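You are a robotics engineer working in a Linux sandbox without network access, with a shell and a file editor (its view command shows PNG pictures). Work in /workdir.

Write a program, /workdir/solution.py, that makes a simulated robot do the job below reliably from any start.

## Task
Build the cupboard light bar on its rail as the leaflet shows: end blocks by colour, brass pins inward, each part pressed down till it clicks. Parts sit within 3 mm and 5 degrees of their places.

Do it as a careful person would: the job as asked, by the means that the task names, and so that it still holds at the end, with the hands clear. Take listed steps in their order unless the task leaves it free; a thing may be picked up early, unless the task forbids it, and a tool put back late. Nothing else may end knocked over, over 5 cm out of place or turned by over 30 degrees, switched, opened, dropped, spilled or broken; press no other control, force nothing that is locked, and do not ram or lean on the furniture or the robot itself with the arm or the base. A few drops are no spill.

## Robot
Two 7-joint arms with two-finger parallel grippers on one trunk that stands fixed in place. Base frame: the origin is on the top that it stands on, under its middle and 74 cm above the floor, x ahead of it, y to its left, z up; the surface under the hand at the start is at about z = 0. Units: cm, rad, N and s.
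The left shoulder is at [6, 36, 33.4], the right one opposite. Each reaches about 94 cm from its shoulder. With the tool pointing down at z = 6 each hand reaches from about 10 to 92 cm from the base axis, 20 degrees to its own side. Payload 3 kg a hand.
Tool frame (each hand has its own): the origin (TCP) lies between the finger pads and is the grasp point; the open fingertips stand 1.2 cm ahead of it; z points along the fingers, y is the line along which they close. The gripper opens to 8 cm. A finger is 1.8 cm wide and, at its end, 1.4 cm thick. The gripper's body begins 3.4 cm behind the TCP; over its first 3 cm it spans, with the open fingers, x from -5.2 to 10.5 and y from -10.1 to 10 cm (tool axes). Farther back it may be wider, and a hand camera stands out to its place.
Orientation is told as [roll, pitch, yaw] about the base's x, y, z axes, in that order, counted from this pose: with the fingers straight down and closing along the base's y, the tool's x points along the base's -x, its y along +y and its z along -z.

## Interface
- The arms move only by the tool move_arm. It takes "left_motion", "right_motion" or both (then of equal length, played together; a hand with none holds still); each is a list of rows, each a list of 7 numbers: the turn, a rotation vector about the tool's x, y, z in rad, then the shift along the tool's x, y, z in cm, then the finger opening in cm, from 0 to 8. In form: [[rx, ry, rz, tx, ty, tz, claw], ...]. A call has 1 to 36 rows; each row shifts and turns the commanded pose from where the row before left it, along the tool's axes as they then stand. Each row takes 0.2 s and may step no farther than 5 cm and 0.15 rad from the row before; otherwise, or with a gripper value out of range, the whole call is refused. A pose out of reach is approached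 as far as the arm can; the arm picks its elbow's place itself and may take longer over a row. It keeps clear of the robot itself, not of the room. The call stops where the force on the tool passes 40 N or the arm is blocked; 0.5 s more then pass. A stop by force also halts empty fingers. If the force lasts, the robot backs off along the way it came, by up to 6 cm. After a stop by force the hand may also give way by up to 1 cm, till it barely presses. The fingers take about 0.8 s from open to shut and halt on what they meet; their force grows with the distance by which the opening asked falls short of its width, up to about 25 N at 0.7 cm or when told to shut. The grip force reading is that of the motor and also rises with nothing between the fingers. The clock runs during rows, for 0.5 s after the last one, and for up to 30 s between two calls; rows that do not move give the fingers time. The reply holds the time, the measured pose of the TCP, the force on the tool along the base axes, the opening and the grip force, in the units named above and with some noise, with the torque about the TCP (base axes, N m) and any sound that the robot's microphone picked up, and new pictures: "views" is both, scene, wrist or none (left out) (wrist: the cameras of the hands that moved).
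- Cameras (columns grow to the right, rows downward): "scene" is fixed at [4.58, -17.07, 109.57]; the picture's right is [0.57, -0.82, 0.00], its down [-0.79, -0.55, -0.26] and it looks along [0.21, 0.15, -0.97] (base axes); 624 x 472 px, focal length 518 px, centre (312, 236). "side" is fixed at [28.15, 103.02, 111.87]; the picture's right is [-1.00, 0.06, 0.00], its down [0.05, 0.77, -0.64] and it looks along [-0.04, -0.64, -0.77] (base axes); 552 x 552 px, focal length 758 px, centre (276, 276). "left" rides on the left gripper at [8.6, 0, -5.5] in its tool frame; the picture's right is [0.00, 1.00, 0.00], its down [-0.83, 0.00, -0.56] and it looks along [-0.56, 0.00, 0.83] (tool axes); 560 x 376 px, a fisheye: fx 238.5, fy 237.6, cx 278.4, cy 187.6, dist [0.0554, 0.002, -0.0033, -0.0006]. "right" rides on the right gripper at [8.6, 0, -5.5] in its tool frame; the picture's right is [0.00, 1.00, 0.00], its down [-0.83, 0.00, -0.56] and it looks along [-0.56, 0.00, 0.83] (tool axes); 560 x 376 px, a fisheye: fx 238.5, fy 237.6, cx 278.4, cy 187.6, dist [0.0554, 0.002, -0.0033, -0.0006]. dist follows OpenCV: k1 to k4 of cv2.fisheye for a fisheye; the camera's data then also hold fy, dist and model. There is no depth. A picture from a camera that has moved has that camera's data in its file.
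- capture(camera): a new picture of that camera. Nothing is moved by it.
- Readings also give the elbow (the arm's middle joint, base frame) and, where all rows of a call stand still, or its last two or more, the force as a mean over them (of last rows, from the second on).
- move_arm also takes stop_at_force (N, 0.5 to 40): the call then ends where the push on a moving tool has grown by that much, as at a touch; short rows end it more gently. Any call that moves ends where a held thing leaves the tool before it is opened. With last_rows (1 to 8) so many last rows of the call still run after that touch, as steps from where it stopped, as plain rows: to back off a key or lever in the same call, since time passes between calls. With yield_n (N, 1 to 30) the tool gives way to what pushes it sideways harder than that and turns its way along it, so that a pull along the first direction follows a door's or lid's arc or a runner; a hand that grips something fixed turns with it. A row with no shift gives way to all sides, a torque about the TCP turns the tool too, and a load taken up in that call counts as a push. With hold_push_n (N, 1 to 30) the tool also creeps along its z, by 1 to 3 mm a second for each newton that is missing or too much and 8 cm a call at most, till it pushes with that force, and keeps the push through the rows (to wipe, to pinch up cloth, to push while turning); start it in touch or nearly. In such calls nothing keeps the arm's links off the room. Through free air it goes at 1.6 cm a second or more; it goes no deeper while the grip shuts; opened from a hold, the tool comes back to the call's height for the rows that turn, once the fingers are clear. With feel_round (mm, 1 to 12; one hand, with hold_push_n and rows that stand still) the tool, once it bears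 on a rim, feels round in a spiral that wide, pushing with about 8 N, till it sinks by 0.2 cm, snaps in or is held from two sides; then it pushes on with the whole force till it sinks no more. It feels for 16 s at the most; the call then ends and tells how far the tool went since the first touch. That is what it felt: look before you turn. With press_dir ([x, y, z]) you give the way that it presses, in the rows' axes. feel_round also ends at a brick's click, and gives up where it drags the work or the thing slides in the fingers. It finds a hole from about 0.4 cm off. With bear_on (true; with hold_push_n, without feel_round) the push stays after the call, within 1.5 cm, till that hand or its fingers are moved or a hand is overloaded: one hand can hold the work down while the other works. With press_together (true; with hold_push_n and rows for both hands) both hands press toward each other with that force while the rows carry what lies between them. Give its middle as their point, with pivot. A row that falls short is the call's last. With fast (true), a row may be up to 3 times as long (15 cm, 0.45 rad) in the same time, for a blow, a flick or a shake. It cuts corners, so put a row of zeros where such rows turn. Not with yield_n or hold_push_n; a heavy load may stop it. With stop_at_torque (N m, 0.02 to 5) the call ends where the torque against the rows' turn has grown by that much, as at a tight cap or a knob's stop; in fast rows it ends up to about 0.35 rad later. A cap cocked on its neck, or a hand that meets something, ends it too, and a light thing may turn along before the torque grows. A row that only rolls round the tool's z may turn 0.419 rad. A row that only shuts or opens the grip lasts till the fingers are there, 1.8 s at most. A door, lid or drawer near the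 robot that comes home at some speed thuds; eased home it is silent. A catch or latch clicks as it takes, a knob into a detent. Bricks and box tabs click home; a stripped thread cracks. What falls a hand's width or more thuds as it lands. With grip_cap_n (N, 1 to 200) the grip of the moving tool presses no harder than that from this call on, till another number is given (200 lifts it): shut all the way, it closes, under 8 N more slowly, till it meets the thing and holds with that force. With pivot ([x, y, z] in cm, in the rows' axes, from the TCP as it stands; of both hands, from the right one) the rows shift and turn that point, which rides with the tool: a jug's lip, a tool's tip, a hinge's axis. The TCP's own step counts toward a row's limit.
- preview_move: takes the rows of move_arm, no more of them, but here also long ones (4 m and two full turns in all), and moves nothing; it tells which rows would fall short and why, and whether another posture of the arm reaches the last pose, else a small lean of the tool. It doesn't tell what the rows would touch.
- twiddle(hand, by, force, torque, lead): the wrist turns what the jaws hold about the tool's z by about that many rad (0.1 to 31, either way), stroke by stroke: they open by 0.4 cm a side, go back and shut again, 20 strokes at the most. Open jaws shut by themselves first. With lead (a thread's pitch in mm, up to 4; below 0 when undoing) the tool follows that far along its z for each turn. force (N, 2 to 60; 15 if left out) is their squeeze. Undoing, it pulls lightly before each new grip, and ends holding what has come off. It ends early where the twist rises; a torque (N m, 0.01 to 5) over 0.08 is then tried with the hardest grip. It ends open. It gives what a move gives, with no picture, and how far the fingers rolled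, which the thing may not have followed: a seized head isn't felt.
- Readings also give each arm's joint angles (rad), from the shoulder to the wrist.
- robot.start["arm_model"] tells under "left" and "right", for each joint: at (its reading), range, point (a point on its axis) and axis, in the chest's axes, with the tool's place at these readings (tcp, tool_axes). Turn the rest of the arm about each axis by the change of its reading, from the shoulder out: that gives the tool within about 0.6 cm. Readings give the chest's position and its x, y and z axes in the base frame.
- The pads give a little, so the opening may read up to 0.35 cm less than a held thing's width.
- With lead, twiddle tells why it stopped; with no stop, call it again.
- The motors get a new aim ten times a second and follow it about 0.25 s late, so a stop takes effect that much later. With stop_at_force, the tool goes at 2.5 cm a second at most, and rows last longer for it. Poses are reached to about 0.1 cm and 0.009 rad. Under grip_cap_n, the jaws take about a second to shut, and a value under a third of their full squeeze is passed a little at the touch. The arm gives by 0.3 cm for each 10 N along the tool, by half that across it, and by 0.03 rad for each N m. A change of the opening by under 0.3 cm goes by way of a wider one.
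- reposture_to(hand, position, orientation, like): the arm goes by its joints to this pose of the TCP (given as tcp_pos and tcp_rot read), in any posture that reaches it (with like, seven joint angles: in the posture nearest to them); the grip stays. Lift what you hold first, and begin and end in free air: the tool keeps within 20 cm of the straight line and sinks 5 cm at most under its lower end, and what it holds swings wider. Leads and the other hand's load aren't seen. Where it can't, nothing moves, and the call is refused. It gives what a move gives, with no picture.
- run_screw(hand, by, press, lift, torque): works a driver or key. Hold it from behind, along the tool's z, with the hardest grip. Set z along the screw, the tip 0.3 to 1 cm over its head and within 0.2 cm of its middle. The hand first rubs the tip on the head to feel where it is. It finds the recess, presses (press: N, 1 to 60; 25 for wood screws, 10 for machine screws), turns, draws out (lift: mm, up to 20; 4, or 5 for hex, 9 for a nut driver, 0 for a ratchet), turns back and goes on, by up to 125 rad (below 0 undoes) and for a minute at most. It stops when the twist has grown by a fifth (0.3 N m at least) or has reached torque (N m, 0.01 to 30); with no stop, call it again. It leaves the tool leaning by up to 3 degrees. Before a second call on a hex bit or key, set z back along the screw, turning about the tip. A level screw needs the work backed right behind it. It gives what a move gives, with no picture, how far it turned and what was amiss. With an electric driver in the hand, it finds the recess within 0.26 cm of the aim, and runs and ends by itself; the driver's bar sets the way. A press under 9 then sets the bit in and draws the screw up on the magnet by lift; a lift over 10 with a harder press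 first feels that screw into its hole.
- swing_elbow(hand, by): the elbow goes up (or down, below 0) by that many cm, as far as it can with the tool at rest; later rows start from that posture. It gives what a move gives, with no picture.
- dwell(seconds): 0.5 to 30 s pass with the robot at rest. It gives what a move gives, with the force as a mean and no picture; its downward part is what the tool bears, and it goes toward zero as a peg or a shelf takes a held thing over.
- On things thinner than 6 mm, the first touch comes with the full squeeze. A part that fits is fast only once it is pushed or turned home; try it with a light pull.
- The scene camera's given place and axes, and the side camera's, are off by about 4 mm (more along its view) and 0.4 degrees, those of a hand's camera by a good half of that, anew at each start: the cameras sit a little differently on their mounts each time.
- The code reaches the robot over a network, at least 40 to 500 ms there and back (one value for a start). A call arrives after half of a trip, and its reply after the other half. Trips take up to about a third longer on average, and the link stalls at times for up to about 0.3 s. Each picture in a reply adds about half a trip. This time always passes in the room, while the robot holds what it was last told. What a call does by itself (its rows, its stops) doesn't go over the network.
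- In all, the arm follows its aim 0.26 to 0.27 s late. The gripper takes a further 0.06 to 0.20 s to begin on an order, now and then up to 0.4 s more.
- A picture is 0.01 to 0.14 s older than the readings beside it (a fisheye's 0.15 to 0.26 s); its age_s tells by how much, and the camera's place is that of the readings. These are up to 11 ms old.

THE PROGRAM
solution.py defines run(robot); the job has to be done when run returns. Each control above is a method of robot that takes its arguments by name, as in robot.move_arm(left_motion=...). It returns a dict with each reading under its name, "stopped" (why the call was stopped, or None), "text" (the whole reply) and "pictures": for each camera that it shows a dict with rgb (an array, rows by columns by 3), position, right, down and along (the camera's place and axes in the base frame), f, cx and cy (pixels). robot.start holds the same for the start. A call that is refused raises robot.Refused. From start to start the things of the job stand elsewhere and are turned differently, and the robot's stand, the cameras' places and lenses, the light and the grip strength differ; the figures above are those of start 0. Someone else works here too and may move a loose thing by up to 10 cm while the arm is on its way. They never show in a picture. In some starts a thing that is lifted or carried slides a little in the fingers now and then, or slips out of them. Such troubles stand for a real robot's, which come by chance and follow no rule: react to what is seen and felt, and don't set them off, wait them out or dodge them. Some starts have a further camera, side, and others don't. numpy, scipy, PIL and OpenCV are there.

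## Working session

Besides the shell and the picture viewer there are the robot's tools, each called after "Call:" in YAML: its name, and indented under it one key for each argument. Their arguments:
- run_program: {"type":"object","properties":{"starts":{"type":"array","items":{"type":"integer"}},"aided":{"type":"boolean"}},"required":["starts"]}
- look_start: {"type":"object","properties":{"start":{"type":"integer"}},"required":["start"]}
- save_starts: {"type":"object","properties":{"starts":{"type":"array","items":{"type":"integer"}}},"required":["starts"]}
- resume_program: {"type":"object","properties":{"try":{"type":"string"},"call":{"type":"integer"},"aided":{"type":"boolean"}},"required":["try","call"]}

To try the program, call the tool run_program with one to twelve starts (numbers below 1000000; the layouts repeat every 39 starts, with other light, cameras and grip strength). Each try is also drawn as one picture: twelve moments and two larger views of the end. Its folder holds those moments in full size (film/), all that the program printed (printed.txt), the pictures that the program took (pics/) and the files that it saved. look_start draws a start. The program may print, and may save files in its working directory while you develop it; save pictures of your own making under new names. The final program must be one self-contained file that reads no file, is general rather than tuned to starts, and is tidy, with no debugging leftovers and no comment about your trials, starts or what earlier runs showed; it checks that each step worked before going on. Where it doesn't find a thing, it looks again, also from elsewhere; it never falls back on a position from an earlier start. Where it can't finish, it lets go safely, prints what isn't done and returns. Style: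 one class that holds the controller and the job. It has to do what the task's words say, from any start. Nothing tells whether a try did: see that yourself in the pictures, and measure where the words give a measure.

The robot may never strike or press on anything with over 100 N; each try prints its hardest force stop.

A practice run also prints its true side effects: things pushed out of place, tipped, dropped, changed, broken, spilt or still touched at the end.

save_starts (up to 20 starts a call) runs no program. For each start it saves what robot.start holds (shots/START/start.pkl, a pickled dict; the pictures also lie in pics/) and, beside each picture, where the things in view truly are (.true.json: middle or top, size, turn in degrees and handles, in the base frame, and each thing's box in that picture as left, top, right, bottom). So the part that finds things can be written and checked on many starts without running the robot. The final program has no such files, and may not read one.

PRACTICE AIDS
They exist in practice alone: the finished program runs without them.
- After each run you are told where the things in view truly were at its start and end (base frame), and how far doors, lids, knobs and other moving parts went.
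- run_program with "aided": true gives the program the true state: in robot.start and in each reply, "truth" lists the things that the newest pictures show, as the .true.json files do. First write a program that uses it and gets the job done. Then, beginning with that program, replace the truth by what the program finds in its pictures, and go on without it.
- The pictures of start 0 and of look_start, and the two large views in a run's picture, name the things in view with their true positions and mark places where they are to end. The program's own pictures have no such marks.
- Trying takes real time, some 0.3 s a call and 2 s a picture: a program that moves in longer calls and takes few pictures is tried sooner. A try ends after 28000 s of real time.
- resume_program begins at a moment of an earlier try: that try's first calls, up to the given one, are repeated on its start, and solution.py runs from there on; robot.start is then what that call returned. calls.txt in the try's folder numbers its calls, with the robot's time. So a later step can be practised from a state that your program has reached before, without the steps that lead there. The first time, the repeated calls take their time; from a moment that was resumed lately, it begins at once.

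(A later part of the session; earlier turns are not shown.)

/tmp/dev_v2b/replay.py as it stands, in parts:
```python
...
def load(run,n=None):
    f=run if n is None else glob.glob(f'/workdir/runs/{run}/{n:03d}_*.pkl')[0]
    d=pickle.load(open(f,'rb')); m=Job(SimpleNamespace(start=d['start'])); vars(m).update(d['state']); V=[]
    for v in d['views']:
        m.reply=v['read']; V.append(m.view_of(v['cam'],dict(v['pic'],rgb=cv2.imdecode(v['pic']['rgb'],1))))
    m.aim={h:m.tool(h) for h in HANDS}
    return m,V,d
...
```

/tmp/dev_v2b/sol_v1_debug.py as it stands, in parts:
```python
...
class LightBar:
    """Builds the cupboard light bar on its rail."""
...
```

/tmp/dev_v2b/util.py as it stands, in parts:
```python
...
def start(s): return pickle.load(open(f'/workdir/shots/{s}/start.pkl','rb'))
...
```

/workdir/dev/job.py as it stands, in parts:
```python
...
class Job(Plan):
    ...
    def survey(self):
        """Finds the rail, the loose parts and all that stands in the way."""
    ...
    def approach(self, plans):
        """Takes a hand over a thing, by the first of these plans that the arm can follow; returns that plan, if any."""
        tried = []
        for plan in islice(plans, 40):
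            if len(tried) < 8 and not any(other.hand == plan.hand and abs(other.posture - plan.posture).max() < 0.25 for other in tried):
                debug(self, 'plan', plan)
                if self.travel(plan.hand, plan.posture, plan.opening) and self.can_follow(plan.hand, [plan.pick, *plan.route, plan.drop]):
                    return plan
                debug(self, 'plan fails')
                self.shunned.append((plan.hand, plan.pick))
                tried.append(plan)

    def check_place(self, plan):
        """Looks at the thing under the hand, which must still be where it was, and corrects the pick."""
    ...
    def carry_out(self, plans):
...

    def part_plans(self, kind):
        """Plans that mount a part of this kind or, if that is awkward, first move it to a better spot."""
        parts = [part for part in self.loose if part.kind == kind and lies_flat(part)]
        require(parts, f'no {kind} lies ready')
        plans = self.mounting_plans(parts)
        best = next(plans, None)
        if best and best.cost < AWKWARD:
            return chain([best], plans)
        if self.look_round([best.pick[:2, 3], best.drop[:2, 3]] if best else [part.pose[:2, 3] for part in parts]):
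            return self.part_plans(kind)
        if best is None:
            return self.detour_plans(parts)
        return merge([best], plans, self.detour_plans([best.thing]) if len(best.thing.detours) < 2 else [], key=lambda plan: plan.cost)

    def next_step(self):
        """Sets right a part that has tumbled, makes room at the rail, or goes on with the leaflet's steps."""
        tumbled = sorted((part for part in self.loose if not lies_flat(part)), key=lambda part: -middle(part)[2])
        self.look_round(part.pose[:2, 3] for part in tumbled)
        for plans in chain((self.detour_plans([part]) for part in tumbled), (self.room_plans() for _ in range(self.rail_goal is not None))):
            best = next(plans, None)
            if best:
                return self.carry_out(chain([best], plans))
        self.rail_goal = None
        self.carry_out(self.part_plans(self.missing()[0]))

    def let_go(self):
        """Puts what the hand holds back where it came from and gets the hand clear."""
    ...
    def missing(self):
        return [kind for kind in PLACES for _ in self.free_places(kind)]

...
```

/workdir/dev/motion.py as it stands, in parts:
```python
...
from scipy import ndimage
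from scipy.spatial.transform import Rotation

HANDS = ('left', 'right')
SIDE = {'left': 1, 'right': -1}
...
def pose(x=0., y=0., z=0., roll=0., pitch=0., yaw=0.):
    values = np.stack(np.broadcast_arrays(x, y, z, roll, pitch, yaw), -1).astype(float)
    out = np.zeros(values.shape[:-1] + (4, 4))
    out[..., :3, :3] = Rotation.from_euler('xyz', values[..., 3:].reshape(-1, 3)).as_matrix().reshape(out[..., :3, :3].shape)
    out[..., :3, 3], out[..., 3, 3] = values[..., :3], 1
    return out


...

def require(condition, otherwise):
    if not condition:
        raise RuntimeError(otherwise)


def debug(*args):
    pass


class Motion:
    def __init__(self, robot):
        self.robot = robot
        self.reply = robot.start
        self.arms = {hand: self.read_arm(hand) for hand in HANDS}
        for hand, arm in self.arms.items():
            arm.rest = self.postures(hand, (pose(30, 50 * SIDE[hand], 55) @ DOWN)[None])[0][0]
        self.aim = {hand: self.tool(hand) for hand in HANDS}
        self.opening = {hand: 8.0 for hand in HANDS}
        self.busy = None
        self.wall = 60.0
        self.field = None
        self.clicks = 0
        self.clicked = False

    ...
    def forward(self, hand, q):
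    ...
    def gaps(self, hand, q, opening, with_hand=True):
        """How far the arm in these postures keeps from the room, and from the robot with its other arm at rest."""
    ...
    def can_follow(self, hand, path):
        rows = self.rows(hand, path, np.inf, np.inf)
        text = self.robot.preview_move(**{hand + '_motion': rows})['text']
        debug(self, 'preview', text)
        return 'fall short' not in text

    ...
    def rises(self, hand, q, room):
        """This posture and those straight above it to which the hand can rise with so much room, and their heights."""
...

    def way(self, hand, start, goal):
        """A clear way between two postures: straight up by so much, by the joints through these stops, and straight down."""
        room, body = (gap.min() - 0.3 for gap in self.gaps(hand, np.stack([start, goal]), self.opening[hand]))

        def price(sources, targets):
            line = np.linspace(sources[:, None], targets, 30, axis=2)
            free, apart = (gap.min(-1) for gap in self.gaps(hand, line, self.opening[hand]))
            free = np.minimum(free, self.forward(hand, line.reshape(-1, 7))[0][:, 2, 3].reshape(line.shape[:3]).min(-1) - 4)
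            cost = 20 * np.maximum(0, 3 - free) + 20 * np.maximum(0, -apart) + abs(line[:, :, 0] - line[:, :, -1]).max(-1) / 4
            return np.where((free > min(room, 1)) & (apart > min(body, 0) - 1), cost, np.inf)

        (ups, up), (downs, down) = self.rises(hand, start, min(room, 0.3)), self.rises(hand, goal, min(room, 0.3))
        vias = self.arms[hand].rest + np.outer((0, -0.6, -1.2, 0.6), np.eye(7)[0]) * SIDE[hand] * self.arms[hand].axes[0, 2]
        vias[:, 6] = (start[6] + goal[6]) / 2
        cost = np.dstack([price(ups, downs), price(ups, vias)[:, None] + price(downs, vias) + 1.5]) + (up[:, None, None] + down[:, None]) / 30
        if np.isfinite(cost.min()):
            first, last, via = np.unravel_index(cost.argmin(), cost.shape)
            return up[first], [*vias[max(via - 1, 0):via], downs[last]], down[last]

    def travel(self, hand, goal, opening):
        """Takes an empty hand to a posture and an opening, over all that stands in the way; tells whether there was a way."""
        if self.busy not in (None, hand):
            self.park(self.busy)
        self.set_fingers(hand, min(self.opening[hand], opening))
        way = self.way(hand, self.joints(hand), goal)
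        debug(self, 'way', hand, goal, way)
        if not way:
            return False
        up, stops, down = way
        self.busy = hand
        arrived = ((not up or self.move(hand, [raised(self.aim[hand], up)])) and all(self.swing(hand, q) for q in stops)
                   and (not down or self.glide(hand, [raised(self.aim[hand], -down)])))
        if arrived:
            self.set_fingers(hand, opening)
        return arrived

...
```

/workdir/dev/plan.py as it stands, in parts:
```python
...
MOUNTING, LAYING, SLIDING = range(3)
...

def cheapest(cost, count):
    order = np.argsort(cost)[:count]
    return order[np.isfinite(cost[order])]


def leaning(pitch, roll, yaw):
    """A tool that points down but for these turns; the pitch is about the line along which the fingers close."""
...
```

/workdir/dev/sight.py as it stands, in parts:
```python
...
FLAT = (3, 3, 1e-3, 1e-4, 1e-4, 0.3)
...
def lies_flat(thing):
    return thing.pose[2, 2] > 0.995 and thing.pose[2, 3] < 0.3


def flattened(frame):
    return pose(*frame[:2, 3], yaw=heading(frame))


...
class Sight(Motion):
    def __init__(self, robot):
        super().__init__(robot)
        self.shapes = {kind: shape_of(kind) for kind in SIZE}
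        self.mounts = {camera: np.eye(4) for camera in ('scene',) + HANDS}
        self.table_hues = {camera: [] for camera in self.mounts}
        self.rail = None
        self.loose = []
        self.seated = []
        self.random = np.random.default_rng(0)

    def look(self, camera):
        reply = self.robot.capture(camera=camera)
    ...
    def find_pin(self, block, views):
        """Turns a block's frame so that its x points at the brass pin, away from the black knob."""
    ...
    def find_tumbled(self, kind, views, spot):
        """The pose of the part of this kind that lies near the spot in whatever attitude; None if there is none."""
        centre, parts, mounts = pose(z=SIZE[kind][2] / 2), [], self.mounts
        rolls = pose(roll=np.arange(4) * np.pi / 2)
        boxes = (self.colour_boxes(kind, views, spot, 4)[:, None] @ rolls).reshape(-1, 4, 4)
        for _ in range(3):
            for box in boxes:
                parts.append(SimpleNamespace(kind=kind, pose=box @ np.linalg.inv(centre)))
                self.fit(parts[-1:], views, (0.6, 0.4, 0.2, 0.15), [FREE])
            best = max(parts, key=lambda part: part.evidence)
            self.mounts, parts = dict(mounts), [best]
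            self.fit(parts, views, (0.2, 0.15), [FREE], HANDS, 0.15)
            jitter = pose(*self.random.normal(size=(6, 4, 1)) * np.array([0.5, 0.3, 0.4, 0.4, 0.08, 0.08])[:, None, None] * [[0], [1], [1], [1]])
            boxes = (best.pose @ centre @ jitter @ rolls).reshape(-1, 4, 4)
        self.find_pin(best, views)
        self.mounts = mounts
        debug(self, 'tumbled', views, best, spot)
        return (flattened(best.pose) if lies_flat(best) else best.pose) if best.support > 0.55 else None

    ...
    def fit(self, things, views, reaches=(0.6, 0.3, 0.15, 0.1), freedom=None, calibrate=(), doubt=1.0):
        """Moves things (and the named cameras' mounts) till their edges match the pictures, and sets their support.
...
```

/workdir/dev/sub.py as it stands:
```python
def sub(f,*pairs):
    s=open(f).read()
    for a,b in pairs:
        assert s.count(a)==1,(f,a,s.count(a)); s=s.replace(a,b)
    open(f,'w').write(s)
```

```bash
cd /workdir/dev; cat > /tmp/e2.py <<'EOF'
import re
from sub import sub
s=open('motion.py').read()
i=s.index('    def way(self'); j=s.index('    def travel(self')
s=s[:i]+'''    def line_cost(self, hand, sources, targets, room, body):
        """The price of going straight between these postures; endless where the arm keeps less clear than this."""
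        line = np.linspace(sources, targets, 30, axis=1)
        free, apart = (gap.min(1) for gap in self.gaps(hand, line, self.opening[hand]))
        free = np.minimum(free, self.forward(hand, line.reshape(-1, 7))[0][:, 2, 3].reshape(-1, 30).min(1) - 4)
        cost = 20 * np.maximum(0, 3 - free) + 20 * np.maximum(0, -apart) + abs(line[:, 0] - line[:, -1]).max(1) / 4 + 1.5
        return np.where((free > min(room, 1)) & (apart > min(body, 0) - 1), cost, np.inf)

    def escapes(self, hand, q, room, body):
        """Postures with more room to which the arm can go straight from this one."""
        arm = self.arms[hand]
        tries = np.clip(q + self.random.normal(size=(300, 7)) * self.random.uniform(0.1, 0.6, (300, 1)), arm.low + 0.1, arm.high - 0.1)
        cost = self.line_cost(hand, q, tries, room, body) - 3 * np.minimum(*self.gaps(hand, tries, self.opening[hand]))
        return tries[cheapest(cost, 12)]

    def way(self, hand, start, goal):
        """A clear way between two postures: straight up by so much, by the joints through these stops, and straight down."""
        room, body = (gap.min() - 0.3 for gap in self.gaps(hand, np.stack([start, goal]), self.opening[hand]))
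        (ups, up), (downs, down) = self.rises(hand, start, min(room, 0.3)), self.rises(hand, goal, min(room, 0.3))
        vias = self.arms[hand].rest + np.outer((0, -0.6, -1.2, 0.6), np.eye(7)[0]) * SIDE[hand] * self.arms[hand].axes[0, 2]
        vias[:, 6] = (start[6] + goal[6]) / 2
        stops = np.vstack([ups, downs, vias])
        for cramped in (False, True):
            stops = np.vstack([stops] + [self.escapes(hand, q, room, body) for q in (ups[-1], downs[-1]) * cramped])
            first, second = np.triu_indices(len(stops), 1)
            graph = np.zeros((len(stops),) * 2)
            graph[first, second] = self.line_cost(hand, stops[first], stops[second], room, body)
            cost, before = csgraph.dijkstra(graph, directed=False, indices=range(len(ups)), return_predecessors=True)
            cost = cost[:, len(ups):len(ups) + len(downs)] + (up[:, None] + down) / 30
            if np.isfinite(cost.min()):
                first, last = np.unravel_index(cost.argmin(), cost.shape)
                order = [len(ups) + last]
                while before[first, order[0]] != first:
                    order.insert(0, before[first, order[0]])
                return up[first], stops[order], down[last]

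'''+s[j:]
s=s.replace("from scipy.spatial.transform","from scipy.sparse import csgraph\nfrom scipy.spatial.transform")
s=s.replace('''def require(condition''','''def cheapest(cost, count):
    order = np.argsort(cost)[:count]
    return order[np.isfinite(cost[order])]


def require(condition''')
s=s.replace("        self.clicks = 0\n","        self.random = np.random.default_rng(0)\n        self.clicks = 0\n")
open('motion.py','w').write(s)
sub('plan.py',('''def cheapest(cost, count):
    order = np.argsort(cost)[:count]
    return order[np.isfinite(cost[order])]


''',''))
sub('sight.py',("        self.random = np.random.default_rng(0)\n",""))
sub('job.py',('''        tried = []
        for plan in islice(plans, 40):
            if len(tried) < 8 and not any(other.hand == plan.hand and abs(other.posture - plan.posture).max() < 0.25 for other in tried):
                debug(self, 'plan', plan)
                if self.travel(plan.hand, plan.posture, plan.opening) and self.can_follow(plan.hand, [plan.pick, *plan.route, plan.drop]):
                    return plan
                debug(self, 'plan fails')
                self.shunned.append((plan.hand, plan.pick))
                tried.append(plan)
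''','''        tried = []
        for plan in islice(plans, 60):
            if len(tried) < 12 and not any(other.hand == plan.hand and abs(other.posture - plan.posture).max() < near for other, near in tried):
                debug(self, 'plan', plan)
                arrived = self.travel(plan.hand, plan.posture, plan.opening)
                if arrived and self.can_follow(plan.hand, [plan.pick, *plan.route, plan.drop]):
                    return plan
                debug(self, 'plan fails')
                self.shunned.append((plan.hand, plan.pick))
                tried.append((plan, 0.05 if arrived else 0.25))
'''))
EOF
PYTHONPATH=. python /tmp/e2.py; cat > z7.py <<'EOF'
from replay import *
m,V,d=load('032_start14',39); vars(m).update(pickle.load(open('/tmp/s14.pkl','rb')))
h='left'; g=np.array([-0.107, 0.183, -0.018, 2.864, 2.412, -0.309, -0.918]); a=m.arms[h]
for op in (8,3.6,3.6):
    m.opening[h]=op; t=time.time()
    w=m.way(h,a.rest,g); print(w,time.time()-t)
    if w: print(m.forward(h,w[1])[0][:,:3,3],m.gaps(h,w[1],op))
t=time.time(); print(m.way(h,a.rest,np.array([0.9,0.3,0,2.5,0,.4,-.7])),time.time()-t)
EOF
python z7.py
```

```text
(np.int64(0), array([[-0.02, -0.73,  0.23,  2.94,  2.54, -0.48, -0.18],
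       [-0.24,  0.02,  0.03,  2.85,  2.62, -0.45, -1.24]]), np.float64(4.455851235771576)) 8.125564336776733
[[31.19 43.03 27.46]
 [21.09 47.81 12.  ]] (array([9.66, 2.64]), array([6.06, 1.22]))
(np.int64(0), array([[-0.07, -0.05,  0.35,  2.6 ,  2.76, -0.48, -1.15],
       [-0.24,  0.02,  0.03,  2.85,  2.62, -0.45, -1.24]]), np.float64(4.455851235771576)) 2.225491523742676
[[36.35 34.35 17.31]
 [21.09 47.81 12.  ]] (array([15.88,  2.19]), array([10.49,  1.22]))
(np.int64(0), array([[ 0.01, -0.23,  0.02,  2.73,  2.76, -0.35, -1.39],
       [-0.24,  0.02,  0.03,  2.85,  2.62, -0.45, -1.24]]), np.float64(4.455851235771576)) 1.9239070415496826
[[35.09 40.92 18.61]
 [21.09 47.81 12.  ]] (array([9.14, 2.19]), array([9.69, 1.22]))
(np.int64(0), array([[ 0.9 ,  0.15,  0.  ,  2.51,  0.  ,  0.54, -0.7 ]]), np.float64(5.456494083017555)) 0.21905112266540527
```

```bash
cd /workdir/dev; cat > /tmp/e3.py <<'EOF'
from sub import sub
sub('job.py',('''    def part_plans(self, kind):
        """Plans that mount a part of this kind or, if that is awkward, first move it to a better spot."""
        parts = [part for part in self.loose if part.kind == kind and lies_flat(part)]
        require(parts, f'no {kind} lies ready')
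''','''    def part_plans(self, parts):
        """Plans that mount one of these parts or, if that is awkward, first move it to a better spot."""
'''),("return self.part_plans(kind)","return self.part_plans(parts)"),
('''        self.carry_out(self.part_plans(self.missing()[0]))
''','''        kind = self.missing()[0]
        parts = [part for part in self.loose if part.kind == kind and lies_flat(part)]
        require(parts, f'no {kind} lies ready')
        self.carry_out(self.part_plans(parts))
'''))
sub('sight.py',('''        self.find_pin(best, views)
        self.mounts = mounts
''','''        level = SimpleNamespace(kind=kind, pose=flattened(best.pose))
        if best.pose[2, 2] > 0.95 and best.pose[2, 3] < 0.4:
            self.fit([level], views, (0.3, 0.2, 0.15), [FLAT], HANDS, 0.15)
            best = level if level.support > best.support - 0.06 else best
        self.find_pin(best, views)
        self.mounts = mounts
'''))
EOF
PYTHONPATH=. python /tmp/e3.py; cat > clear.py <<'EOF'

def run(robot):
    m = LightBar(robot); done = []; bad = 0
    for _ in range(14):
        try:
            if m.stale: m.let_go(); m.survey()
            if m.rail_goal is not None or any(not lies_flat(p) for p in m.loose): m.next_step(); continue
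            near = lambda p: min(np.hypot(p.pose[0, 3] - 6, abs(p.pose[1, 3]) - 36), 99)
            hard = [p for p in m.loose if not any(p is d for d in done) and (p.detours or near(p) < 19.5)]
            if not hard: print('CLEAR'); return
            part = min(hard, key=near); plans = m.part_plans([part]); best = next(plans, None)
            if best and best.purpose == MOUNTING:
                debug(m, 'plan', best); done.append(part); continue
            m.carry_out(chain([best] if best else [], plans))
        except (RuntimeError, robot.Refused) as e:
            debug(m, 'setback', e); m.stale = True; bad += 1
            if bad >= 2: break
    print('NOT CLEAR')
EOF
python build.py clear.py
```

```text
1660 lines
```

Call:
run_program:
  starts: [10,14,16,18,23,27,28,30,31,36]

```text
start 10: the program ran to its end; ended at 473 s after 199 calls; force stops 0; side effects: none; picture: runs/033_start10/film.png
truly, at the start (base frame, cm): light rail middle [28.8, 19.4, 0.6], turned -88.0 degrees; lamp module middle [17.2, 44.6, 1.1], turned -40.0 degrees; lamp module middle [39.8, 28.7, 1.1], turned -25.0 degrees; lamp module middle [45.2, 14.7, 1.1], turned -140.0 degrees; lamp module middle [37.9, 3.8, 1.1], turned 97.0 degrees; power block middle [38.7, 35.9, 1.1], turned -174.0 degrees; sensor block middle [39.4, -14.3, 1.1], turned -70.0 degrees; link piece middle [44.7, 35.2, 0.7], turned -75.0 degrees; link piece middle [11.8, 24.3, 0.7], turned -118.0 degrees; link piece middle [40.4, -6.5, 0.7], turned -57.0 degrees; link piece middle [12.0, 10.8, 0.7], turned -10.0 degrees; link piece middle [18.1, 19.6, 0.7], turned -151.0 degrees; opal cover middle [55.5, 38.8, 1.2], turned 96.0 degrees; opal cover middle [46.1, 43.0, 1.2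], turned -15.0 degrees; opal cover middle [13.7, -2.6, 1.2], turned 17.0 degrees; opal cover middle [46.5, 0.5, 1.2], turned -66.0 degrees
truly, at the end (base frame, cm): light rail middle [28.8, 19.4, 0.6], turned -88.0 degrees; lamp module middle [20.2, 39.2, 1.1], turned -40.0 degrees; lamp module middle [39.8, 28.7, 1.1], turned -25.0 degrees; lamp module middle [45.2, 14.7, 1.1], turned -140.0 degrees; lamp module middle [37.9, 3.8, 1.1], turned 97.0 degrees; power block middle [38.7, 35.9, 1.1], turned -174.0 degrees; sensor block middle [39.4, -14.3, 1.1], turned -70.0 degrees; link piece middle [44.7, 35.2, 0.7], turned -75.0 degrees; link piece middle [22.0, 7.4, 0.7], turned -90.0 degrees; link piece middle [40.4, -6.5, 0.7], turned -57.0 degrees; link piece middle [12.0, 10.8, 0.7], turned -10.0 degrees; link piece middle [18.1, 19.6, 0.7], turned -151.0 degrees; opal cover middle [55.5, 38.8, 1.2], turned 96.0 degrees; opal cover middle [46.1, 43.0, 1.2], turned -15.0 degrees; opal cover middle [13.7, -2.6, 1.2], turned 17.0 degrees; opal cover middle [46.5, 0.5, 1.2], turned -66.0 degrees
CLEAR

start 14: the program ran to its end; ended at 348 s after 155 calls; force stops 0; side effects: none; picture: runs/033_start14/film.png
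truly, at the start (base frame, cm): light rail middle [29.3, 18.5, 0.6], turned -89.0 degrees; lamp module middle [18.0, 35.1, 1.1], turned 70.0 degrees; lamp module middle [38.9, 22.8, 1.1], turned -89.0 degrees; lamp module middle [17.6, 17.9, 1.1], turned -60.0 degrees; lamp module middle [36.5, 2.3, 1.1], turned -88.0 degrees; power block middle [36.8, 44.4, 1.1], turned -120.0 degrees; sensor block middle [40.4, -8.9, 1.1], turned 17.0 degrees; link piece middle [20.9, 47.5, 0.7], turned 3.0 degrees; link piece middle [51.5, 41.5, 0.7], turned -6.0 degrees; link piece middle [18.2, 9.2, 0.7], turned -81.0 degrees; link piece middle [16.6, -12.0, 0.7], turned -149.0 degrees; link piece middle [48.5, 46.1, 0.7], turned -120.0 degrees; opal cover middle [38.3, 32.8, 1.2], turned 168.0 degrees; opal cover middle [42.3, 44.7, 1.2], turned 90.0 degrees; opal cover middle [41.3, 11.0, 1.2], turned 179.0 degrees; opal cover middle [44.8, 1.8, 1.2], turned -117.0 degrees
truly, at the end (base frame, cm): light rail middle [29.3, 18.5, 0.6], turned -89.0 degrees; lamp module middle [23.2, 26.8, 1.1], turned 71.0 degrees; lamp module middle [38.9, 22.8, 1.1], turned -89.0 degrees; lamp module middle [17.6, 17.9, 1.1], turned -60.0 degrees; lamp module middle [36.5, 2.3, 1.1], turned -88.0 degrees; power block middle [36.8, 44.4, 1.1], turned -120.0 degrees; sensor block middle [40.4, -8.9, 1.1], turned 17.0 degrees; link piece middle [20.9, 47.5, 0.7], turned 3.0 degrees; link piece middle [51.5, 41.5, 0.7], turned -6.0 degrees; link piece middle [18.2, 9.2, 0.7], turned -81.0 degrees; link piece middle [16.6, -12.0, 0.7], turned -149.0 degrees; link piece middle [48.5, 46.1, 0.7], turned -120.0 degrees; opal cover middle [38.3, 32.8, 1.2], turned 168.0 degrees; opal cover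 middle [42.3, 44.7, 1.2], turned 90.0 degrees; opal cover middle [41.3, 11.0, 1.2], turned 179.0 degrees; opal cover middle [44.8, 1.8, 1.2], turned -117.0 degrees
NOT CLEAR

start 16: the program ran to its end; ended at 335 s after 142 calls; force stops 0; side effects: none; picture: runs/033_start16/film.png
truly, at the start (base frame, cm): light rail middle [20.5, 5.0, 0.6], turned 88.0 degrees; lamp module middle [37.3, 40.7, 1.1], turned 91.0 degrees; lamp module middle [43.8, 31.6, 1.1], turned 98.0 degrees; lamp module middle [30.4, 12.2, 1.1], turned -104.0 degrees; lamp module middle [34.3, -13.7, 1.1], turned -92.0 degrees; power block middle [47.2, 21.5, 1.1], turned 90.0 degrees; sensor block middle [42.3, -11.8, 1.1], turned -22.0 degrees; link piece middle [59.8, 34.3, 0.7], turned -116.0 degrees; link piece middle [17.4, 34.0, 0.7], turned 178.0 degrees; link piece middle [41.6, -18.0, 0.7], turned -11.0 degrees; link piece middle [41.6, -24.7, 0.7], turned 3.0 degrees; link piece middle [31.1, 36.4, 0.7], turned 168.0 degrees; opal cover middle [31.3, 23.9, 1.2], turned -105.0 degrees; opal cover middle [41.6, 10.9, 1.2], turned 36.0 degrees; opal cover middle [40.3, 1.8, 1.2], turned 15.0 degrees; opal cover middle [52.8, -18.8, 1.2], turned 174.0 degrees
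truly, at the end (base frame, cm): light rail middle [22.4, 2.2, 0.6], turned 88.0 degrees; lamp module middle [37.3, 40.7, 1.1], turned 91.0 degrees; lamp module middle [43.8, 31.6, 1.1], turned 98.0 degrees; lamp module middle [30.4, 12.2, 1.1], turned -104.0 degrees; lamp module middle [34.3, -13.7, 1.1], turned -92.0 degrees; power block middle [47.2, 21.5, 1.1], turned 90.0 degrees; sensor block middle [42.3, -11.8, 1.1], turned -22.0 degrees; link piece middle [59.8, 34.3, 0.7], turned -116.0 degrees; link piece middle [17.4, 34.0, 0.7], turned 178.0 degrees; link piece middle [41.6, -18.0, 0.7], turned -11.0 degrees; link piece middle [41.6, -24.7, 0.7], turned 3.0 degrees; link piece middle [31.1, 36.4, 0.7], turned 168.0 degrees; opal cover middle [31.3, 23.9, 1.2], turned -105.0 degrees; opal cover middle [41.6, 10.9, 1.2], turned 36.0 degrees; opal cover middle [40.3, 1.8, 1.2], turned 15.0 degrees; opal cover middle [52.8, -18.8, 1.2], turned 174.0 degrees
NOT CLEAR

start 18: the program ran to its end; ended at 297 s after 112 calls; force stops 0; side effects: none; picture: runs/033_start18/film.png
truly, at the start (base frame, cm): light rail middle [29.3, 7.7, 0.6], turned -89.0 degrees; lamp module middle [48.8, 41.1, 1.1], turned -143.0 degrees; lamp module middle [20.4, 17.4, 1.1], turned 46.0 degrees; lamp module middle [35.8, 7.9, 1.1], turned -93.0 degrees; lamp module middle [35.9, -12.0, 1.1], turned -82.0 degrees; power block middle [35.9, 34.4, 1.1], turned 79.0 degrees; sensor block middle [28.4, -24.6, 1.1], turned 92.0 degrees; link piece middle [35.8, 24.6, 0.7], turned -121.0 degrees; link piece middle [13.6, 26.7, 0.7], turned 58.0 degrees; link piece middle [55.7, -19.1, 0.7], turned -62.0 degrees; link piece middle [50.0, -17.6,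 0.7], turned -167.0 degrees; link piece middle [37.7, 15.7, 0.7], turned -174.0 degrees; opal cover middle [42.4, 24.0, 1.2], turned 89.0 degrees; opal cover middle [16.5, 5.8, 1.2], turned -54.0 degrees; opal cover middle [43.9, -3.6, 1.2], turned -117.0 degrees; opal cover middle [38.5, -22.0, 1.2], turned -7.0 degrees
truly, at the end (base frame, cm): light rail middle [29.3, 7.7, 0.6], turned -89.0 degrees; lamp module middle [48.8, 41.1, 1.1], turned -143.0 degrees; lamp module middle [20.4, 17.4, 1.1], turned 46.0 degrees; lamp module middle [35.8, 7.9, 1.1], turned -93.0 degrees; lamp module middle [35.9, -12.0, 1.1], turned -82.0 degrees; power block middle [35.9, 34.4, 1.1], turned 79.0 degrees; sensor block middle [28.4, -24.6, 1.1], turned 92.0 degrees; link piece middle [35.8, 24.6, 0.7], turned -121.0 degrees; link piece middle [12.3, 15.9, 0.7], turned 59.0 degrees; link piece middle [55.7, -19.1, 0.7], turned -62.0 degrees; link piece middle [50.0, -17.6, 0.7], turned -167.0 degrees; link piece middle [37.7, 15.7, 0.7], turned -174.0 degrees; opal cover middle [42.4, 24.0, 1.2], turned 89.0 degrees; opal cover middle [16.5, 5.8, 1.2], turned -54.0 degrees; opal cover middle [43.9, -3.6, 1.2], turned -117.0 degrees; opal cover middle [38.5, -22.0, 1.2], turned -7.0 degrees
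CLEAR

start 23: the program ran to its end; ended at 703 s after 296 calls; force stops 1, the hardest at 40 N; side effects: washing stand leaflet was pushed out of place; picture: runs/033_start23/film.png
truly, at the start (base frame, cm): light rail middle [19.6, 20.1, 0.6], turned -90.0 degrees; lamp module middle [46.4, 40.3, 1.1], turned -173.0 degrees; lamp module middle [27.1, 53.3, 1.1], turned 169.0 degrees; lamp module middle [27.1, 9.8, 1.1], turned -98.0 degrees; lamp module middle [25.0, -6.2, 1.1], turned -90.0 degrees; power block middle [36.7, 28.0, 1.1], turned -164.0 degrees; sensor block middle [35.2, -15.1, 1.1], turned 170.0 degrees; link piece middle [41.7, 48.1, 0.7], turned -112.0 degrees; link piece middle [29.6, 35.6, 0.7], turned -176.0 degrees; link piece middle [7.5, -11.4, 0.7], turned -134.0 degrees; link piece middle [33.5, -9.0, 0.7], turned -121.0 degrees; link piece middle [26.2, 43.3, 0.7], turned -16.0 degrees; opal cover middle [27.8, 26.5, 1.2], turned 22.0 degrees; opal cover middle [8.9, 24.3, 1.2], turned -1.0 degrees; opal cover middle [33.9, 6.8, 1.2], turned -109.0 degrees; opal cover middle [34.6, -3.0, 1.2], turned -176.0 degrees
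truly, at the end (base frame, cm): light rail middle [24.0, 20.1, 0.6], turned -104.0 degrees; lamp module middle [46.4, 40.3, 1.1], turned -173.0 degrees; lamp module middle [27.1, 53.3, 1.1], turned 169.0 degrees; lamp module middle [36.0, 40.1, 1.1], turned 90.0 degrees; lamp module middle [25.0, -6.2, 1.1], turned -90.0 degrees; power block middle [36.7, 28.0, 1.1], turned -164.0 degrees; sensor block middle [35.2, -15.1, 1.1], turned 170.0 degrees; link piece middle [41.7, 48.1, 0.7], turned -112.0 degrees; link piece middle [28.0, 7.9, 0.7], turned 135.0 degrees; link piece middle [7.5, -11.4, 0.7], turned -134.0 degrees; link piece middle [33.5, -9.0, 0.7], turned -121.0 degrees; link piece middle [48.0, 51.8, 0.7], turned -90.0 degrees; opal cover middle [32.0, 15.9, 1.2], turned 45.0 degrees; opal cover middle [14.0, 10.0, 1.2], turned 89.0 degrees; opal cover middle [33.9, 6.8, 1.2], turned -109.0 degrees; opal cover middle [34.6, -3.0, 1.2], turned -176.0 degrees
NOT CLEAR

start 27: the program ran to its end; ended at 275 s after 117 calls; force stops 0; side effects: none; picture: runs/033_start27/film.png
truly, at the start (base frame, cm): light rail middle [28.5, 10.5, 0.6], turned -90.0 degrees; lamp module middle [9.2, 19.1, 1.1], turned 62.0 degrees; lamp module middle [35.2, 17.4, 1.1], turned -88.0 degrees; lamp module middle [38.9, 32.7, 1.1], turned 130.0 degrees; lamp module middle [52.8, -16.5, 1.1], turned -12.0 degrees; power block middle [40.6, 46.9, 1.1], turned 157.0 degrees; sensor block middle [40.7, -17.8, 1.1], turned -75.0 degrees; link piece middle [43.0, 12.7, 0.7], turned -172.0 degrees; link piece middle [16.7, 31.0, 0.7], turned -10.0 degrees; link piece middle [35.4, -21.2, 0.7], turned 158.0 degrees; link piece middle [34.1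, -1.5, 0.7], turned 84.0 degrees; link piece middle [60.4, 40.2, 0.7], turned 97.0 degrees; opal cover middle [51.0, 39.5, 1.2], turned -166.0 degrees; opal cover middle [42.3, 2.8, 1.2], turned 127.0 degrees; opal cover middle [19.9, 15.0, 1.2], turned -95.0 degrees; opal cover middle [39.7, -8.8, 1.2], turned 160.0 degrees
truly, at the end (base frame, cm): light rail middle [31.3, 9.1, 0.6], turned -95.0 degrees; lamp module middle [9.2, 19.1, 1.1], turned 62.0 degrees; lamp module middle [35.7, 17.4, 1.1], turned -95.0 degrees; lamp module middle [38.9, 32.7, 1.1], turned 130.0 degrees; lamp module middle [52.8, -16.5, 1.1], turned -12.0 degrees; power block middle [40.6, 46.9, 1.1], turned 157.0 degrees; sensor block middle [40.7, -17.8, 1.1], turned -75.0 degrees; link piece middle [43.0, 12.7, 0.7], turned -172.0 degrees; link piece middle [19.8, 24.5, 0.7], turned -14.0 degrees; link piece middle [35.4, -21.2, 0.7], turned 158.0 degrees; link piece middle [34.1, -1.5, 0.7], turned 84.0 degrees; link piece middle [60.4, 40.2, 0.7], turned 97.0 degrees; opal cover middle [51.0, 39.5, 1.2], turned -166.0 degrees; opal cover middle [42.3, 2.8, 1.2], turned 127.0 degrees; opal cover middle [19.9, 15.0, 1.2], turned -95.0 degrees; opal cover middle [39.7, -8.8, 1.2], turned 160.0 degrees
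CLEAR

start 28: the program ran to its end; ended at 116 s after 52 calls; force stops 0; side effects: none; picture: runs/033_start28/film.png
truly, at the start (base frame, cm): light rail middle [28.8, 17.4, 0.6], turned -91.0 degrees; lamp module middle [45.9, 44.8, 1.1], turned -66.0 degrees; lamp module middle [36.6, 21.3, 1.1], turned -90.0 degrees; lamp module middle [56.0, -18.5, 1.1], turned -167.0 degrees; lamp module middle [38.7, 2.3, 1.1], turned 73.0 degrees; power block middle [37.7, 48.4, 1.1], turned 17.0 degrees; sensor block middle [37.5, -9.6, 1.1], turned -25.0 degrees; link piece middle [57.5, 39.9, 0.7], turned 82.0 degrees; link piece middle [35.4, 40.6, 0.7], turned 26.0 degrees; link piece middle [45.2, -2.1, 0.7], turned 27.0 degrees; link piece middle [22.4, -9.7, 0.7], turned 4.0 degrees; link piece middle [20.3, 38.3, 0.7], turned 92.0 degrees; opal cover middle [44.6, 32.6, 1.2], turned -88.0 degrees; opal cover middle [43.6, 24.3, 1.2], turned -16.0 degrees; opal cover middle [22.0, 24.4, 1.2], turned -87.0 degrees; opal cover middle [44.0, 14.8, 1.2], turned 126.0 degrees
truly, at the end (base frame, cm): light rail middle [28.8, 17.4, 0.6], turned -91.0 degrees; lamp module middle [45.9, 44.8, 1.1], turned -66.0 degrees; lamp module middle [36.6, 21.3, 1.1], turned -90.0 degrees; lamp module middle [56.0, -18.5, 1.1], turned -167.0 degrees; lamp module middle [38.7, 2.3, 1.1], turned 73.0 degrees; power block middle [37.7, 48.4, 1.1], turned 17.0 degrees; sensor block middle [37.5, -9.6, 1.1], turned -25.0 degrees; link piece middle [57.5, 39.9, 0.7], turned 82.0 degrees; link piece middle [35.4, 40.6, 0.7], turned 26.0 degrees; link piece middle [45.2, -2.1, 0.7], turned 27.0 degrees; link piece middle [22.4, -9.7, 0.7], turned 4.0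 degrees; link piece middle [37.9, 35.3, 0.7], turned 45.0 degrees; opal cover middle [44.6, 32.6, 1.2], turned -88.0 degrees; opal cover middle [43.6, 24.3, 1.2], turned -16.0 degrees; opal cover middle [22.0, 24.4, 1.2], turned -87.0 degrees; opal cover middle [44.0, 14.8, 1.2], turned 126.0 degrees
CLEAR

start 30: the program ran to its end; ended at 196 s after 74 calls; force stops 0; side effects: none; picture: runs/033_start30/film.png
truly, at the start (base frame, cm): light rail middle [28.5, 15.5, 0.6], turned -90.0 degrees; lamp module middle [38.3, 52.2, 1.1], turned -5.0 degrees; lamp module middle [36.4, 23.8, 1.1], turned -87.0 degrees; lamp module middle [11.8, 19.5, 1.1], turned 78.0 degrees; lamp module middle [37.4, 10.3, 1.1], turned -104.0 degrees; power block middle [43.6, 44.8, 1.1], turned -146.0 degrees; sensor block middle [24.6, -15.4, 1.1], turned -101.0 degrees; link piece middle [53.4, 43.0, 0.7], turned 65.0 degrees; link piece middle [43.5, 2.2, 0.7], turned 13.0 degrees; link piece middle [20.2, -5.0, 0.7], turned 46.0 degrees; link piece middle [46.8, -16.1, 0.7], turned -83.0 degrees; link piece middle [15.8, 41.1, 0.7], turned -24.0 degrees; opal cover middle [44.6, 18.9, 1.2], turned -83.0 degrees; opal cover middle [37.3, 33.9, 1.2], turned 155.0 degrees; opal cover middle [21.1, 6.6, 1.2], turned -113.0 degrees; opal cover middle [40.1, -9.2, 1.2], turned 108.0 degrees
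truly, at the end (base frame, cm): light rail middle [28.5, 15.5, 0.6], turned -90.0 degrees; lamp module middle [38.3, 52.2, 1.1], turned -5.0 degrees; lamp module middle [36.4, 23.8, 1.1], turned -87.0 degrees; lamp module middle [11.8, 19.5, 1.1], turned 78.0 degrees; lamp module middle [37.4, 10.3, 1.1], turned -104.0 degrees; power block middle [43.6, 44.8, 1.1], turned -146.0 degrees; sensor block middle [24.6, -15.4, 1.1], turned -101.0 degrees; link piece middle [53.4, 43.0, 0.7], turned 65.0 degrees; link piece middle [43.5, 2.2, 0.7], turned 13.0 degrees; link piece middle [20.2, -5.0, 0.7], turned 46.0 degrees; link piece middle [46.8, -16.1, 0.7], turned -83.0 degrees; link piece middle [15.8, 41.1, 0.7], turned -24.0 degrees; opal cover middle [44.6, 18.9, 1.2], turned -83.0 degrees; opal cover middle [37.3, 33.9, 1.2], turned 155.0 degrees; opal cover middle [21.1, 6.6, 1.2], turned -113.0 degrees; opal cover middle [40.1, -9.2, 1.2], turned 108.0 degrees
NOT CLEAR

start 31: the program ran to its end; ended at 271 s after 105 calls; force stops 0; side effects: none; picture: runs/033_start31/film.png
truly, at the start (base frame, cm): light rail middle [28.0, 5.9, 0.6], turned -89.0 degrees; lamp module middle [41.8, 37.7, 1.1], turned 4.0 degrees; lamp module middle [36.3, 7.8, 1.1], turned -115.0 degrees; lamp module middle [17.1, 13.1, 1.1], turned 107.0 degrees; lamp module middle [39.5, -22.1, 1.1], turned 76.0 degrees; power block middle [31.4, 36.3, 1.1], turned 176.0 degrees; sensor block middle [17.9, -12.7, 1.1], turned 78.0 degrees; link piece middle [51.6, 36.5, 0.7], turned -83.0 degrees; link piece middle [16.8, 30.4, 0.7], turned 81.0 degrees; link piece middle [48.1, -22.9, 0.7], turned 150.0 degrees; link piece middle [56.8, -24.9, 0.7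], turned 110.0 degrees; link piece middle [52.3, 42.7, 0.7], turned -79.0 degrees; opal cover middle [43.5, 30.2, 1.2], turned -166.0 degrees; opal cover middle [36.1, 20.7, 1.2], turned -7.0 degrees; opal cover middle [36.1, -6.1, 1.2], turned -88.0 degrees; opal cover middle [43.4, -9.3, 1.2], turned -110.0 degrees
truly, at the end (base frame, cm): light rail middle [28.0, 5.9, 0.6], turned -89.0 degrees; lamp module middle [41.8, 37.7, 1.1], turned 4.0 degrees; lamp module middle [36.3, 7.8, 1.1], turned -115.0 degrees; lamp module middle [17.1, 13.1, 1.1], turned 107.0 degrees; lamp module middle [39.5, -22.1, 1.1], turned 76.0 degrees; power block middle [31.4, 36.3, 1.1], turned 176.0 degrees; sensor block middle [17.9, -12.7, 1.1], turned 78.0 degrees; link piece middle [51.6, 36.5, 0.7], turned -83.0 degrees; link piece middle [20.0, 4.0, 0.7], turned 45.0 degrees; link piece middle [48.1, -22.9, 0.7], turned 150.0 degrees; link piece middle [56.8, -24.9, 0.7], turned 110.0 degrees; link piece middle [52.3, 42.7, 0.7], turned -79.0 degrees; opal cover middle [43.5, 30.2, 1.2], turned -166.0 degrees; opal cover middle [36.1, 20.7, 1.2], turned -7.0 degrees; opal cover middle [36.1, -6.1, 1.2], turned -88.0 degrees; opal cover middle [43.4, -9.3, 1.2], turned -110.0 degrees
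CLEAR

start 36: the program ran to its end; ended at 116 s after 47 calls; force stops 0; side effects: none; picture: runs/033_start36/film.png
truly, at the start (base frame, cm): light rail middle [28.6, 4.9, 0.6], turned -91.0 degrees; lamp module middle [45.6, 26.7, 1.1], turned 130.0 degrees; lamp module middle [13.1, 5.8, 1.1], turned -160.0 degrees; lamp module middle [35.3, -0.3, 1.1], turned 104.0 degrees; lamp module middle [34.9, -15.6, 1.1], turned -91.0 degrees; power block middle [36.2, 34.0, 1.1], turned 135.0 degrees; sensor block middle [37.0, -25.7, 1.1], turned -88.0 degrees; link piece middle [15.7, 25.3, 0.7], turned 180.0 degrees; link piece middle [47.4, 34.7, 0.7], turned 95.0 degrees; link piece middle [48.4, -1.3, 0.7], turned -145.0 degrees; link piece middle [41.0, -15.4, 0.7], turned -25.0 degrees; link piece middle [35.9, 14.4, 0.7], turned -178.0 degrees; opal cover middle [44.2, 15.0, 1.2], turned 60.0 degrees; opal cover middle [43.5, 41.0, 1.2], turned 3.0 degrees; opal cover middle [43.3, 4.8, 1.2], turned -160.0 degrees; opal cover middle [42.9, -7.6, 1.2], turned -3.0 degrees
truly, at the end (base frame, cm): light rail middle [28.6, 4.9, 0.6], turned -91.0 degrees; lamp module middle [45.6, 26.7, 1.1], turned 130.0 degrees; lamp module middle [13.1, 5.8, 1.1], turned -160.0 degrees; lamp module middle [35.3, -0.3, 1.1], turned 104.0 degrees; lamp module middle [34.9, -15.6, 1.1], turned -91.0 degrees; power block middle [36.2, 34.0, 1.1], turned 135.0 degrees; sensor block middle [37.0, -25.7, 1.1], turned -88.0 degrees; link piece middle [22.1, 4.9, 0.7], turned -135.0 degrees; link piece middle [47.4, 34.7, 0.7], turned 95.0 degrees; link piece middle [48.4, -1.3, 0.7], turned -145.0 degrees; link piece middle [41.0, -15.4, 0.7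], turned -25.0 degrees; link piece middle [35.9, 14.4, 0.7], turned -178.0 degrees; opal cover middle [44.2, 15.0, 1.2], turned 60.0 degrees; opal cover middle [43.5, 41.0, 1.2], turned 3.0 degrees; opal cover middle [43.3, 4.8, 1.2], turned -160.0 degrees; opal cover middle [42.9, -7.6, 1.2], turned -3.0 degrees
CLEAR
```

```bash
cd /workdir/dev; for s in 14 16 30 23; do echo == $s; grep -v "^  pre \|^  meas " ../runs/033_start$s/log.txt | cut -c1-330; done
```

```text
== 14
54 survey #1 views 14 loose 15 lost 0 seated 0 wall 75.0 rail [29.25 18.5 ] -89.5 sup 0.71 goal False cpu 30
54 SLIDE lamp [18.1 35.1] -> [18.1 27.1 -0. ]  left cost 37.6 grip [ 0.1 -1.1  2.8] [0.93 0.  ] [0.93 0.  ] q [0.1 0.1 0.  2.9 0.  1.1 0. ]
153 survey #3 views 14 loose 15 lost 0 seated 0 wall 75.0 rail [29.25 18.5 ] -89.4 sup 0.75 goal False cpu 63
153 SLIDE lamp [18.1 28.9] -> [23.2 26.8 -0. ]  right cost 23.7 grip [-0.   0.1  2.9] [-0.55  0.  ] [-0.55  0.  ] q [ 0.6  0.9  0.8  1.7 -0.1  0.9 -1.8]
248 survey #5 views 14 loose 15 lost 0 seated 0 wall 74.5 rail [29.26 18.5 ] -89.4 sup 0.72 goal False cpu 94
  296 looked round #6 [20.87 47.54] 6
  296 SETBACK there is no way to the next part left (array([20.32, 48.42, 32.81]), 7.98)
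348 survey #7 views 14 loose 15 lost 0 seated 0 wall 74.5 rail [29.23 18.48] -89.5 sup 0.70 goal False cpu 132
  348 SETBACK there is no way to the next part right (array([ 45.11, -11.04,  33.82]), 7.99)
== 16
53 survey #1 views 13 loose 15 lost 0 seated 0 wall 74.5 rail [20.44  5.12] 87.6 sup 0.67 goal True cpu 33
53 SLIDE rail [20.4  5.1] -> [22.4  2.1 -0. ]  right cost 0.5 grip [0.  0.  1.4] [0. 0.] [ 0. -0.] q [ 1.2  0.2 -0.   2.6  0.   0.3 -0.3]
151 survey #3 views 14 loose 15 lost 0 seated 0 wall 74.5 rail [22.33  2.27] 87.6 sup 0.74 goal False cpu 68
  196 it found no way there; nothing moved
  206 looked round #4 [17.3  34.04] 5
206 SLIDE link [17.3 34. ] -> [20.4 26.6  0. ]  right cost 39.7 grip [ 1.  -0.3  2.8] [0.93 0.  ] [0.93 0.  ] q [1.2 0.8 0.1 1.7 1.4 0.7 0.9]
  223 SETBACK the link is not where it was right (array([18.31, 33.7 ,  8.37]), 0.0)
295 survey #6 views 14 loose 15 lost 0 seated 0 wall 74.5 rail [22.34  2.2 ] 87.7 sup 0.71 goal False cpu 106
295 SLIDE link [17.3 34. ] -> [20.4 26.6  0. ]  left cost 38.7 grip [ 1.  -0.3  2.8] [0.93 0.  ] [0.93 0.  ] q [-1.2  1.   1.3  2.9 -1.   1.7  0.6]
  328 it found no way there; nothing moved
  335 SETBACK the link is not where it was left (array([18.12, 33.56,  8.38]), 0.02)
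== 30
62 survey #1 views 14 loose 15 lost 0 seated 0 wall 75.0 rail [28.52 15.5 ] -90.0 sup 0.70 goal False cpu 36
  124 looked round #2 [15.72 41.17] 5
  124 SETBACK there is no way to the next part left (array([20.17, 48.08, 32.81]), 8.02)
195 survey #3 views 14 loose 15 lost 0 seated 0 wall 74.5 rail [28.5 15.5] -90.0 sup 0.70 goal False cpu 80
  195 SETBACK there is no way to the next part right (array([ 43.38, -17.86,  33.75]), 8.02)
== 23
61 survey #1 views 13 loose 15 lost 0 seated 0 wall 65.0 rail [19.6  20.01] -90.1 sup 0.71 goal True cpu 29
61 LAY lamp [27.1  9.8] -> [36. 40.  0.]  left cost 9.0 grip [ 0.  -0.   1.8] [0. 0.] [0. 0.] q [ 2.5  0.5 -1.3  2.8  1.2  0.5  1.5]
122 LAY cover [27.8 26.4] -> [32. 16.  0.]  right cost 3.3 grip [0.  0.  2.2] [0. 0.] [0. 0.] q [ 1.3  0.7 -0.1  1.8  0.1  0.7  0.8]
  135 it found no way there; nothing moved
166 LAY link [29.6 35.6] -> [28.  8.  0.]  right cost 3.3 grip [-0.  -0.   1.8] [0. 0.] [0. 0.] q [ 1.1  1.   0.2  1.2 -0.2  0.9 -1.9]
  172 it found no way there; nothing moved
201 LAY link [26.2 43.3] -> [48. 52.  0.]  left cost 16.5 grip [-0. -0.  2.] [-0.38  0.  ] [-0.38  0.  ] q [ 1.7  0.8 -1.5  3.   1.1  0.9  2. ]
  242 REPLY ['the left forearm leant on something, up to 44 N', 'hardest press of base, trunk or arm so far: 44 N', 'stops so far: 1', 'stopped in row 3 (left hand): the arm was blocked (forearm on something outside); the commanded pose is now the measured one']
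  249 REPLY ['hardest press of base, trunk or arm so far: 44 N', 'stops so far: 2, the hardest at 40 N', 'stopped (left hand): the force on the tool passed its limit at 40 N (the readings are from after the stop); the commanded pose is now the measured one']
  249 SETBACK the arm was stopped on its way left (array([31.44, 60.47, 18.07]), 2.64)
  349 tumbled #6 link views 4 spot [48.   51.77  0.7 ] middle [48.   51.77  0.7 ] up [-0.  0.  1.] yaw 90 sup 1.00 ev 160
349 survey #7 views 14 loose 15 lost 0 seated 0 wall 65.0 rail [19.58 20.03] -90.1 sup 0.72 goal True cpu 81
349 SLIDE rail [19.6 20. ] -> [24. 20.  0.]  right cost 2.2 grip [-0.  -0.   1.4] [0. 0.] [ 0. -0.] q [ 1.3  0.5 -0.   2.1  0.   0.5 -0.2]
436 survey #9 views 14 loose 15 lost 0 seated 0 wall 65.0 rail [23.98 20.02] -104.2 sup 0.74 goal False cpu 105
436 SLIDE cover [ 8.9 24.2] -> [14.6 18.5  0. ]  left cost 23.5 grip [ 0.1 -0.5  3.7] [1. 0.] [1. 0.] q [1.3 0.1 0.  2.9 0.  1.2 0. ]
535 survey #11 views 14 loose 15 lost 0 seated 0 wall 65.0 rail [23.95 20.02] -104.2 sup 0.67 goal False cpu 141
535 SLIDE cover [ 9.2 24. ] -> [14.8 18.3 -0. ]  left cost 22.4 grip [ 0.1 -0.5  3.7] [1. 0.] [1. 0.] q [ 1.3  0.1 -0.   2.9 -0.   1.2 -0. ]
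643 survey #13 views 14 loose 15 lost 0 seated 0 wall 64.5 rail [23.98 20.02] -104.2 sup 0.70 goal False cpu 180
643 LAY cover [ 9.6 23.6] -> [14. 10.  0.]  right cost 18.6 grip [ 0.  -1.1  2.4] [-0.38  0.  ] [-0.38  0.  ] q [ 1.2  0.5  0.2  2.2 -0.8  0.   0.6]
703 MOUNT cover [14. 10.] -> [20.3  5.5  0.5]  right cost 1.6 grip [0.  0.  2.2] [0. 0.] [0. 0.] q [ 0.8  0.3  0.6  2.5 -0.5  0.4  0.2]
703 MOUNT lamp [36. 40.] -> [20.3  5.5  0.5]  right cost 7.7 grip [ 0. -0.  2.] [-0.2  0. ] [-0.2  0. ] q [ 1.1  1.1  0.1  1.  -0.1  0.8 -0.4]
703 MOUNT cover [32.  15.8] -> [20.3  5.5  0.5]  right cost 1.7 grip [0.  0.  2.2] [0. 0.] [0. 0.] q [ 1.2  0.5 -0.1  2.1  0.1  0.5  0.2]
703 MOUNT link [28.   7.8] -> [21.5 10.3  1.9]  right cost 1.1 grip [0.  0.  1.8] [0. 0.] [0. 0.] q [ 1.1  0.3 -0.   2.4 -0.   0.4 -1.2]
703 MOUNT link [48.1 51.7] -> [21.5 10.3  1.9]  left cost 7.7 grip [-0.   0.   1.8] [0. 0.] [0. 0.] q [ 0.7  0.5 -0.9  2.5  0.8  0.5 -2.6]
```

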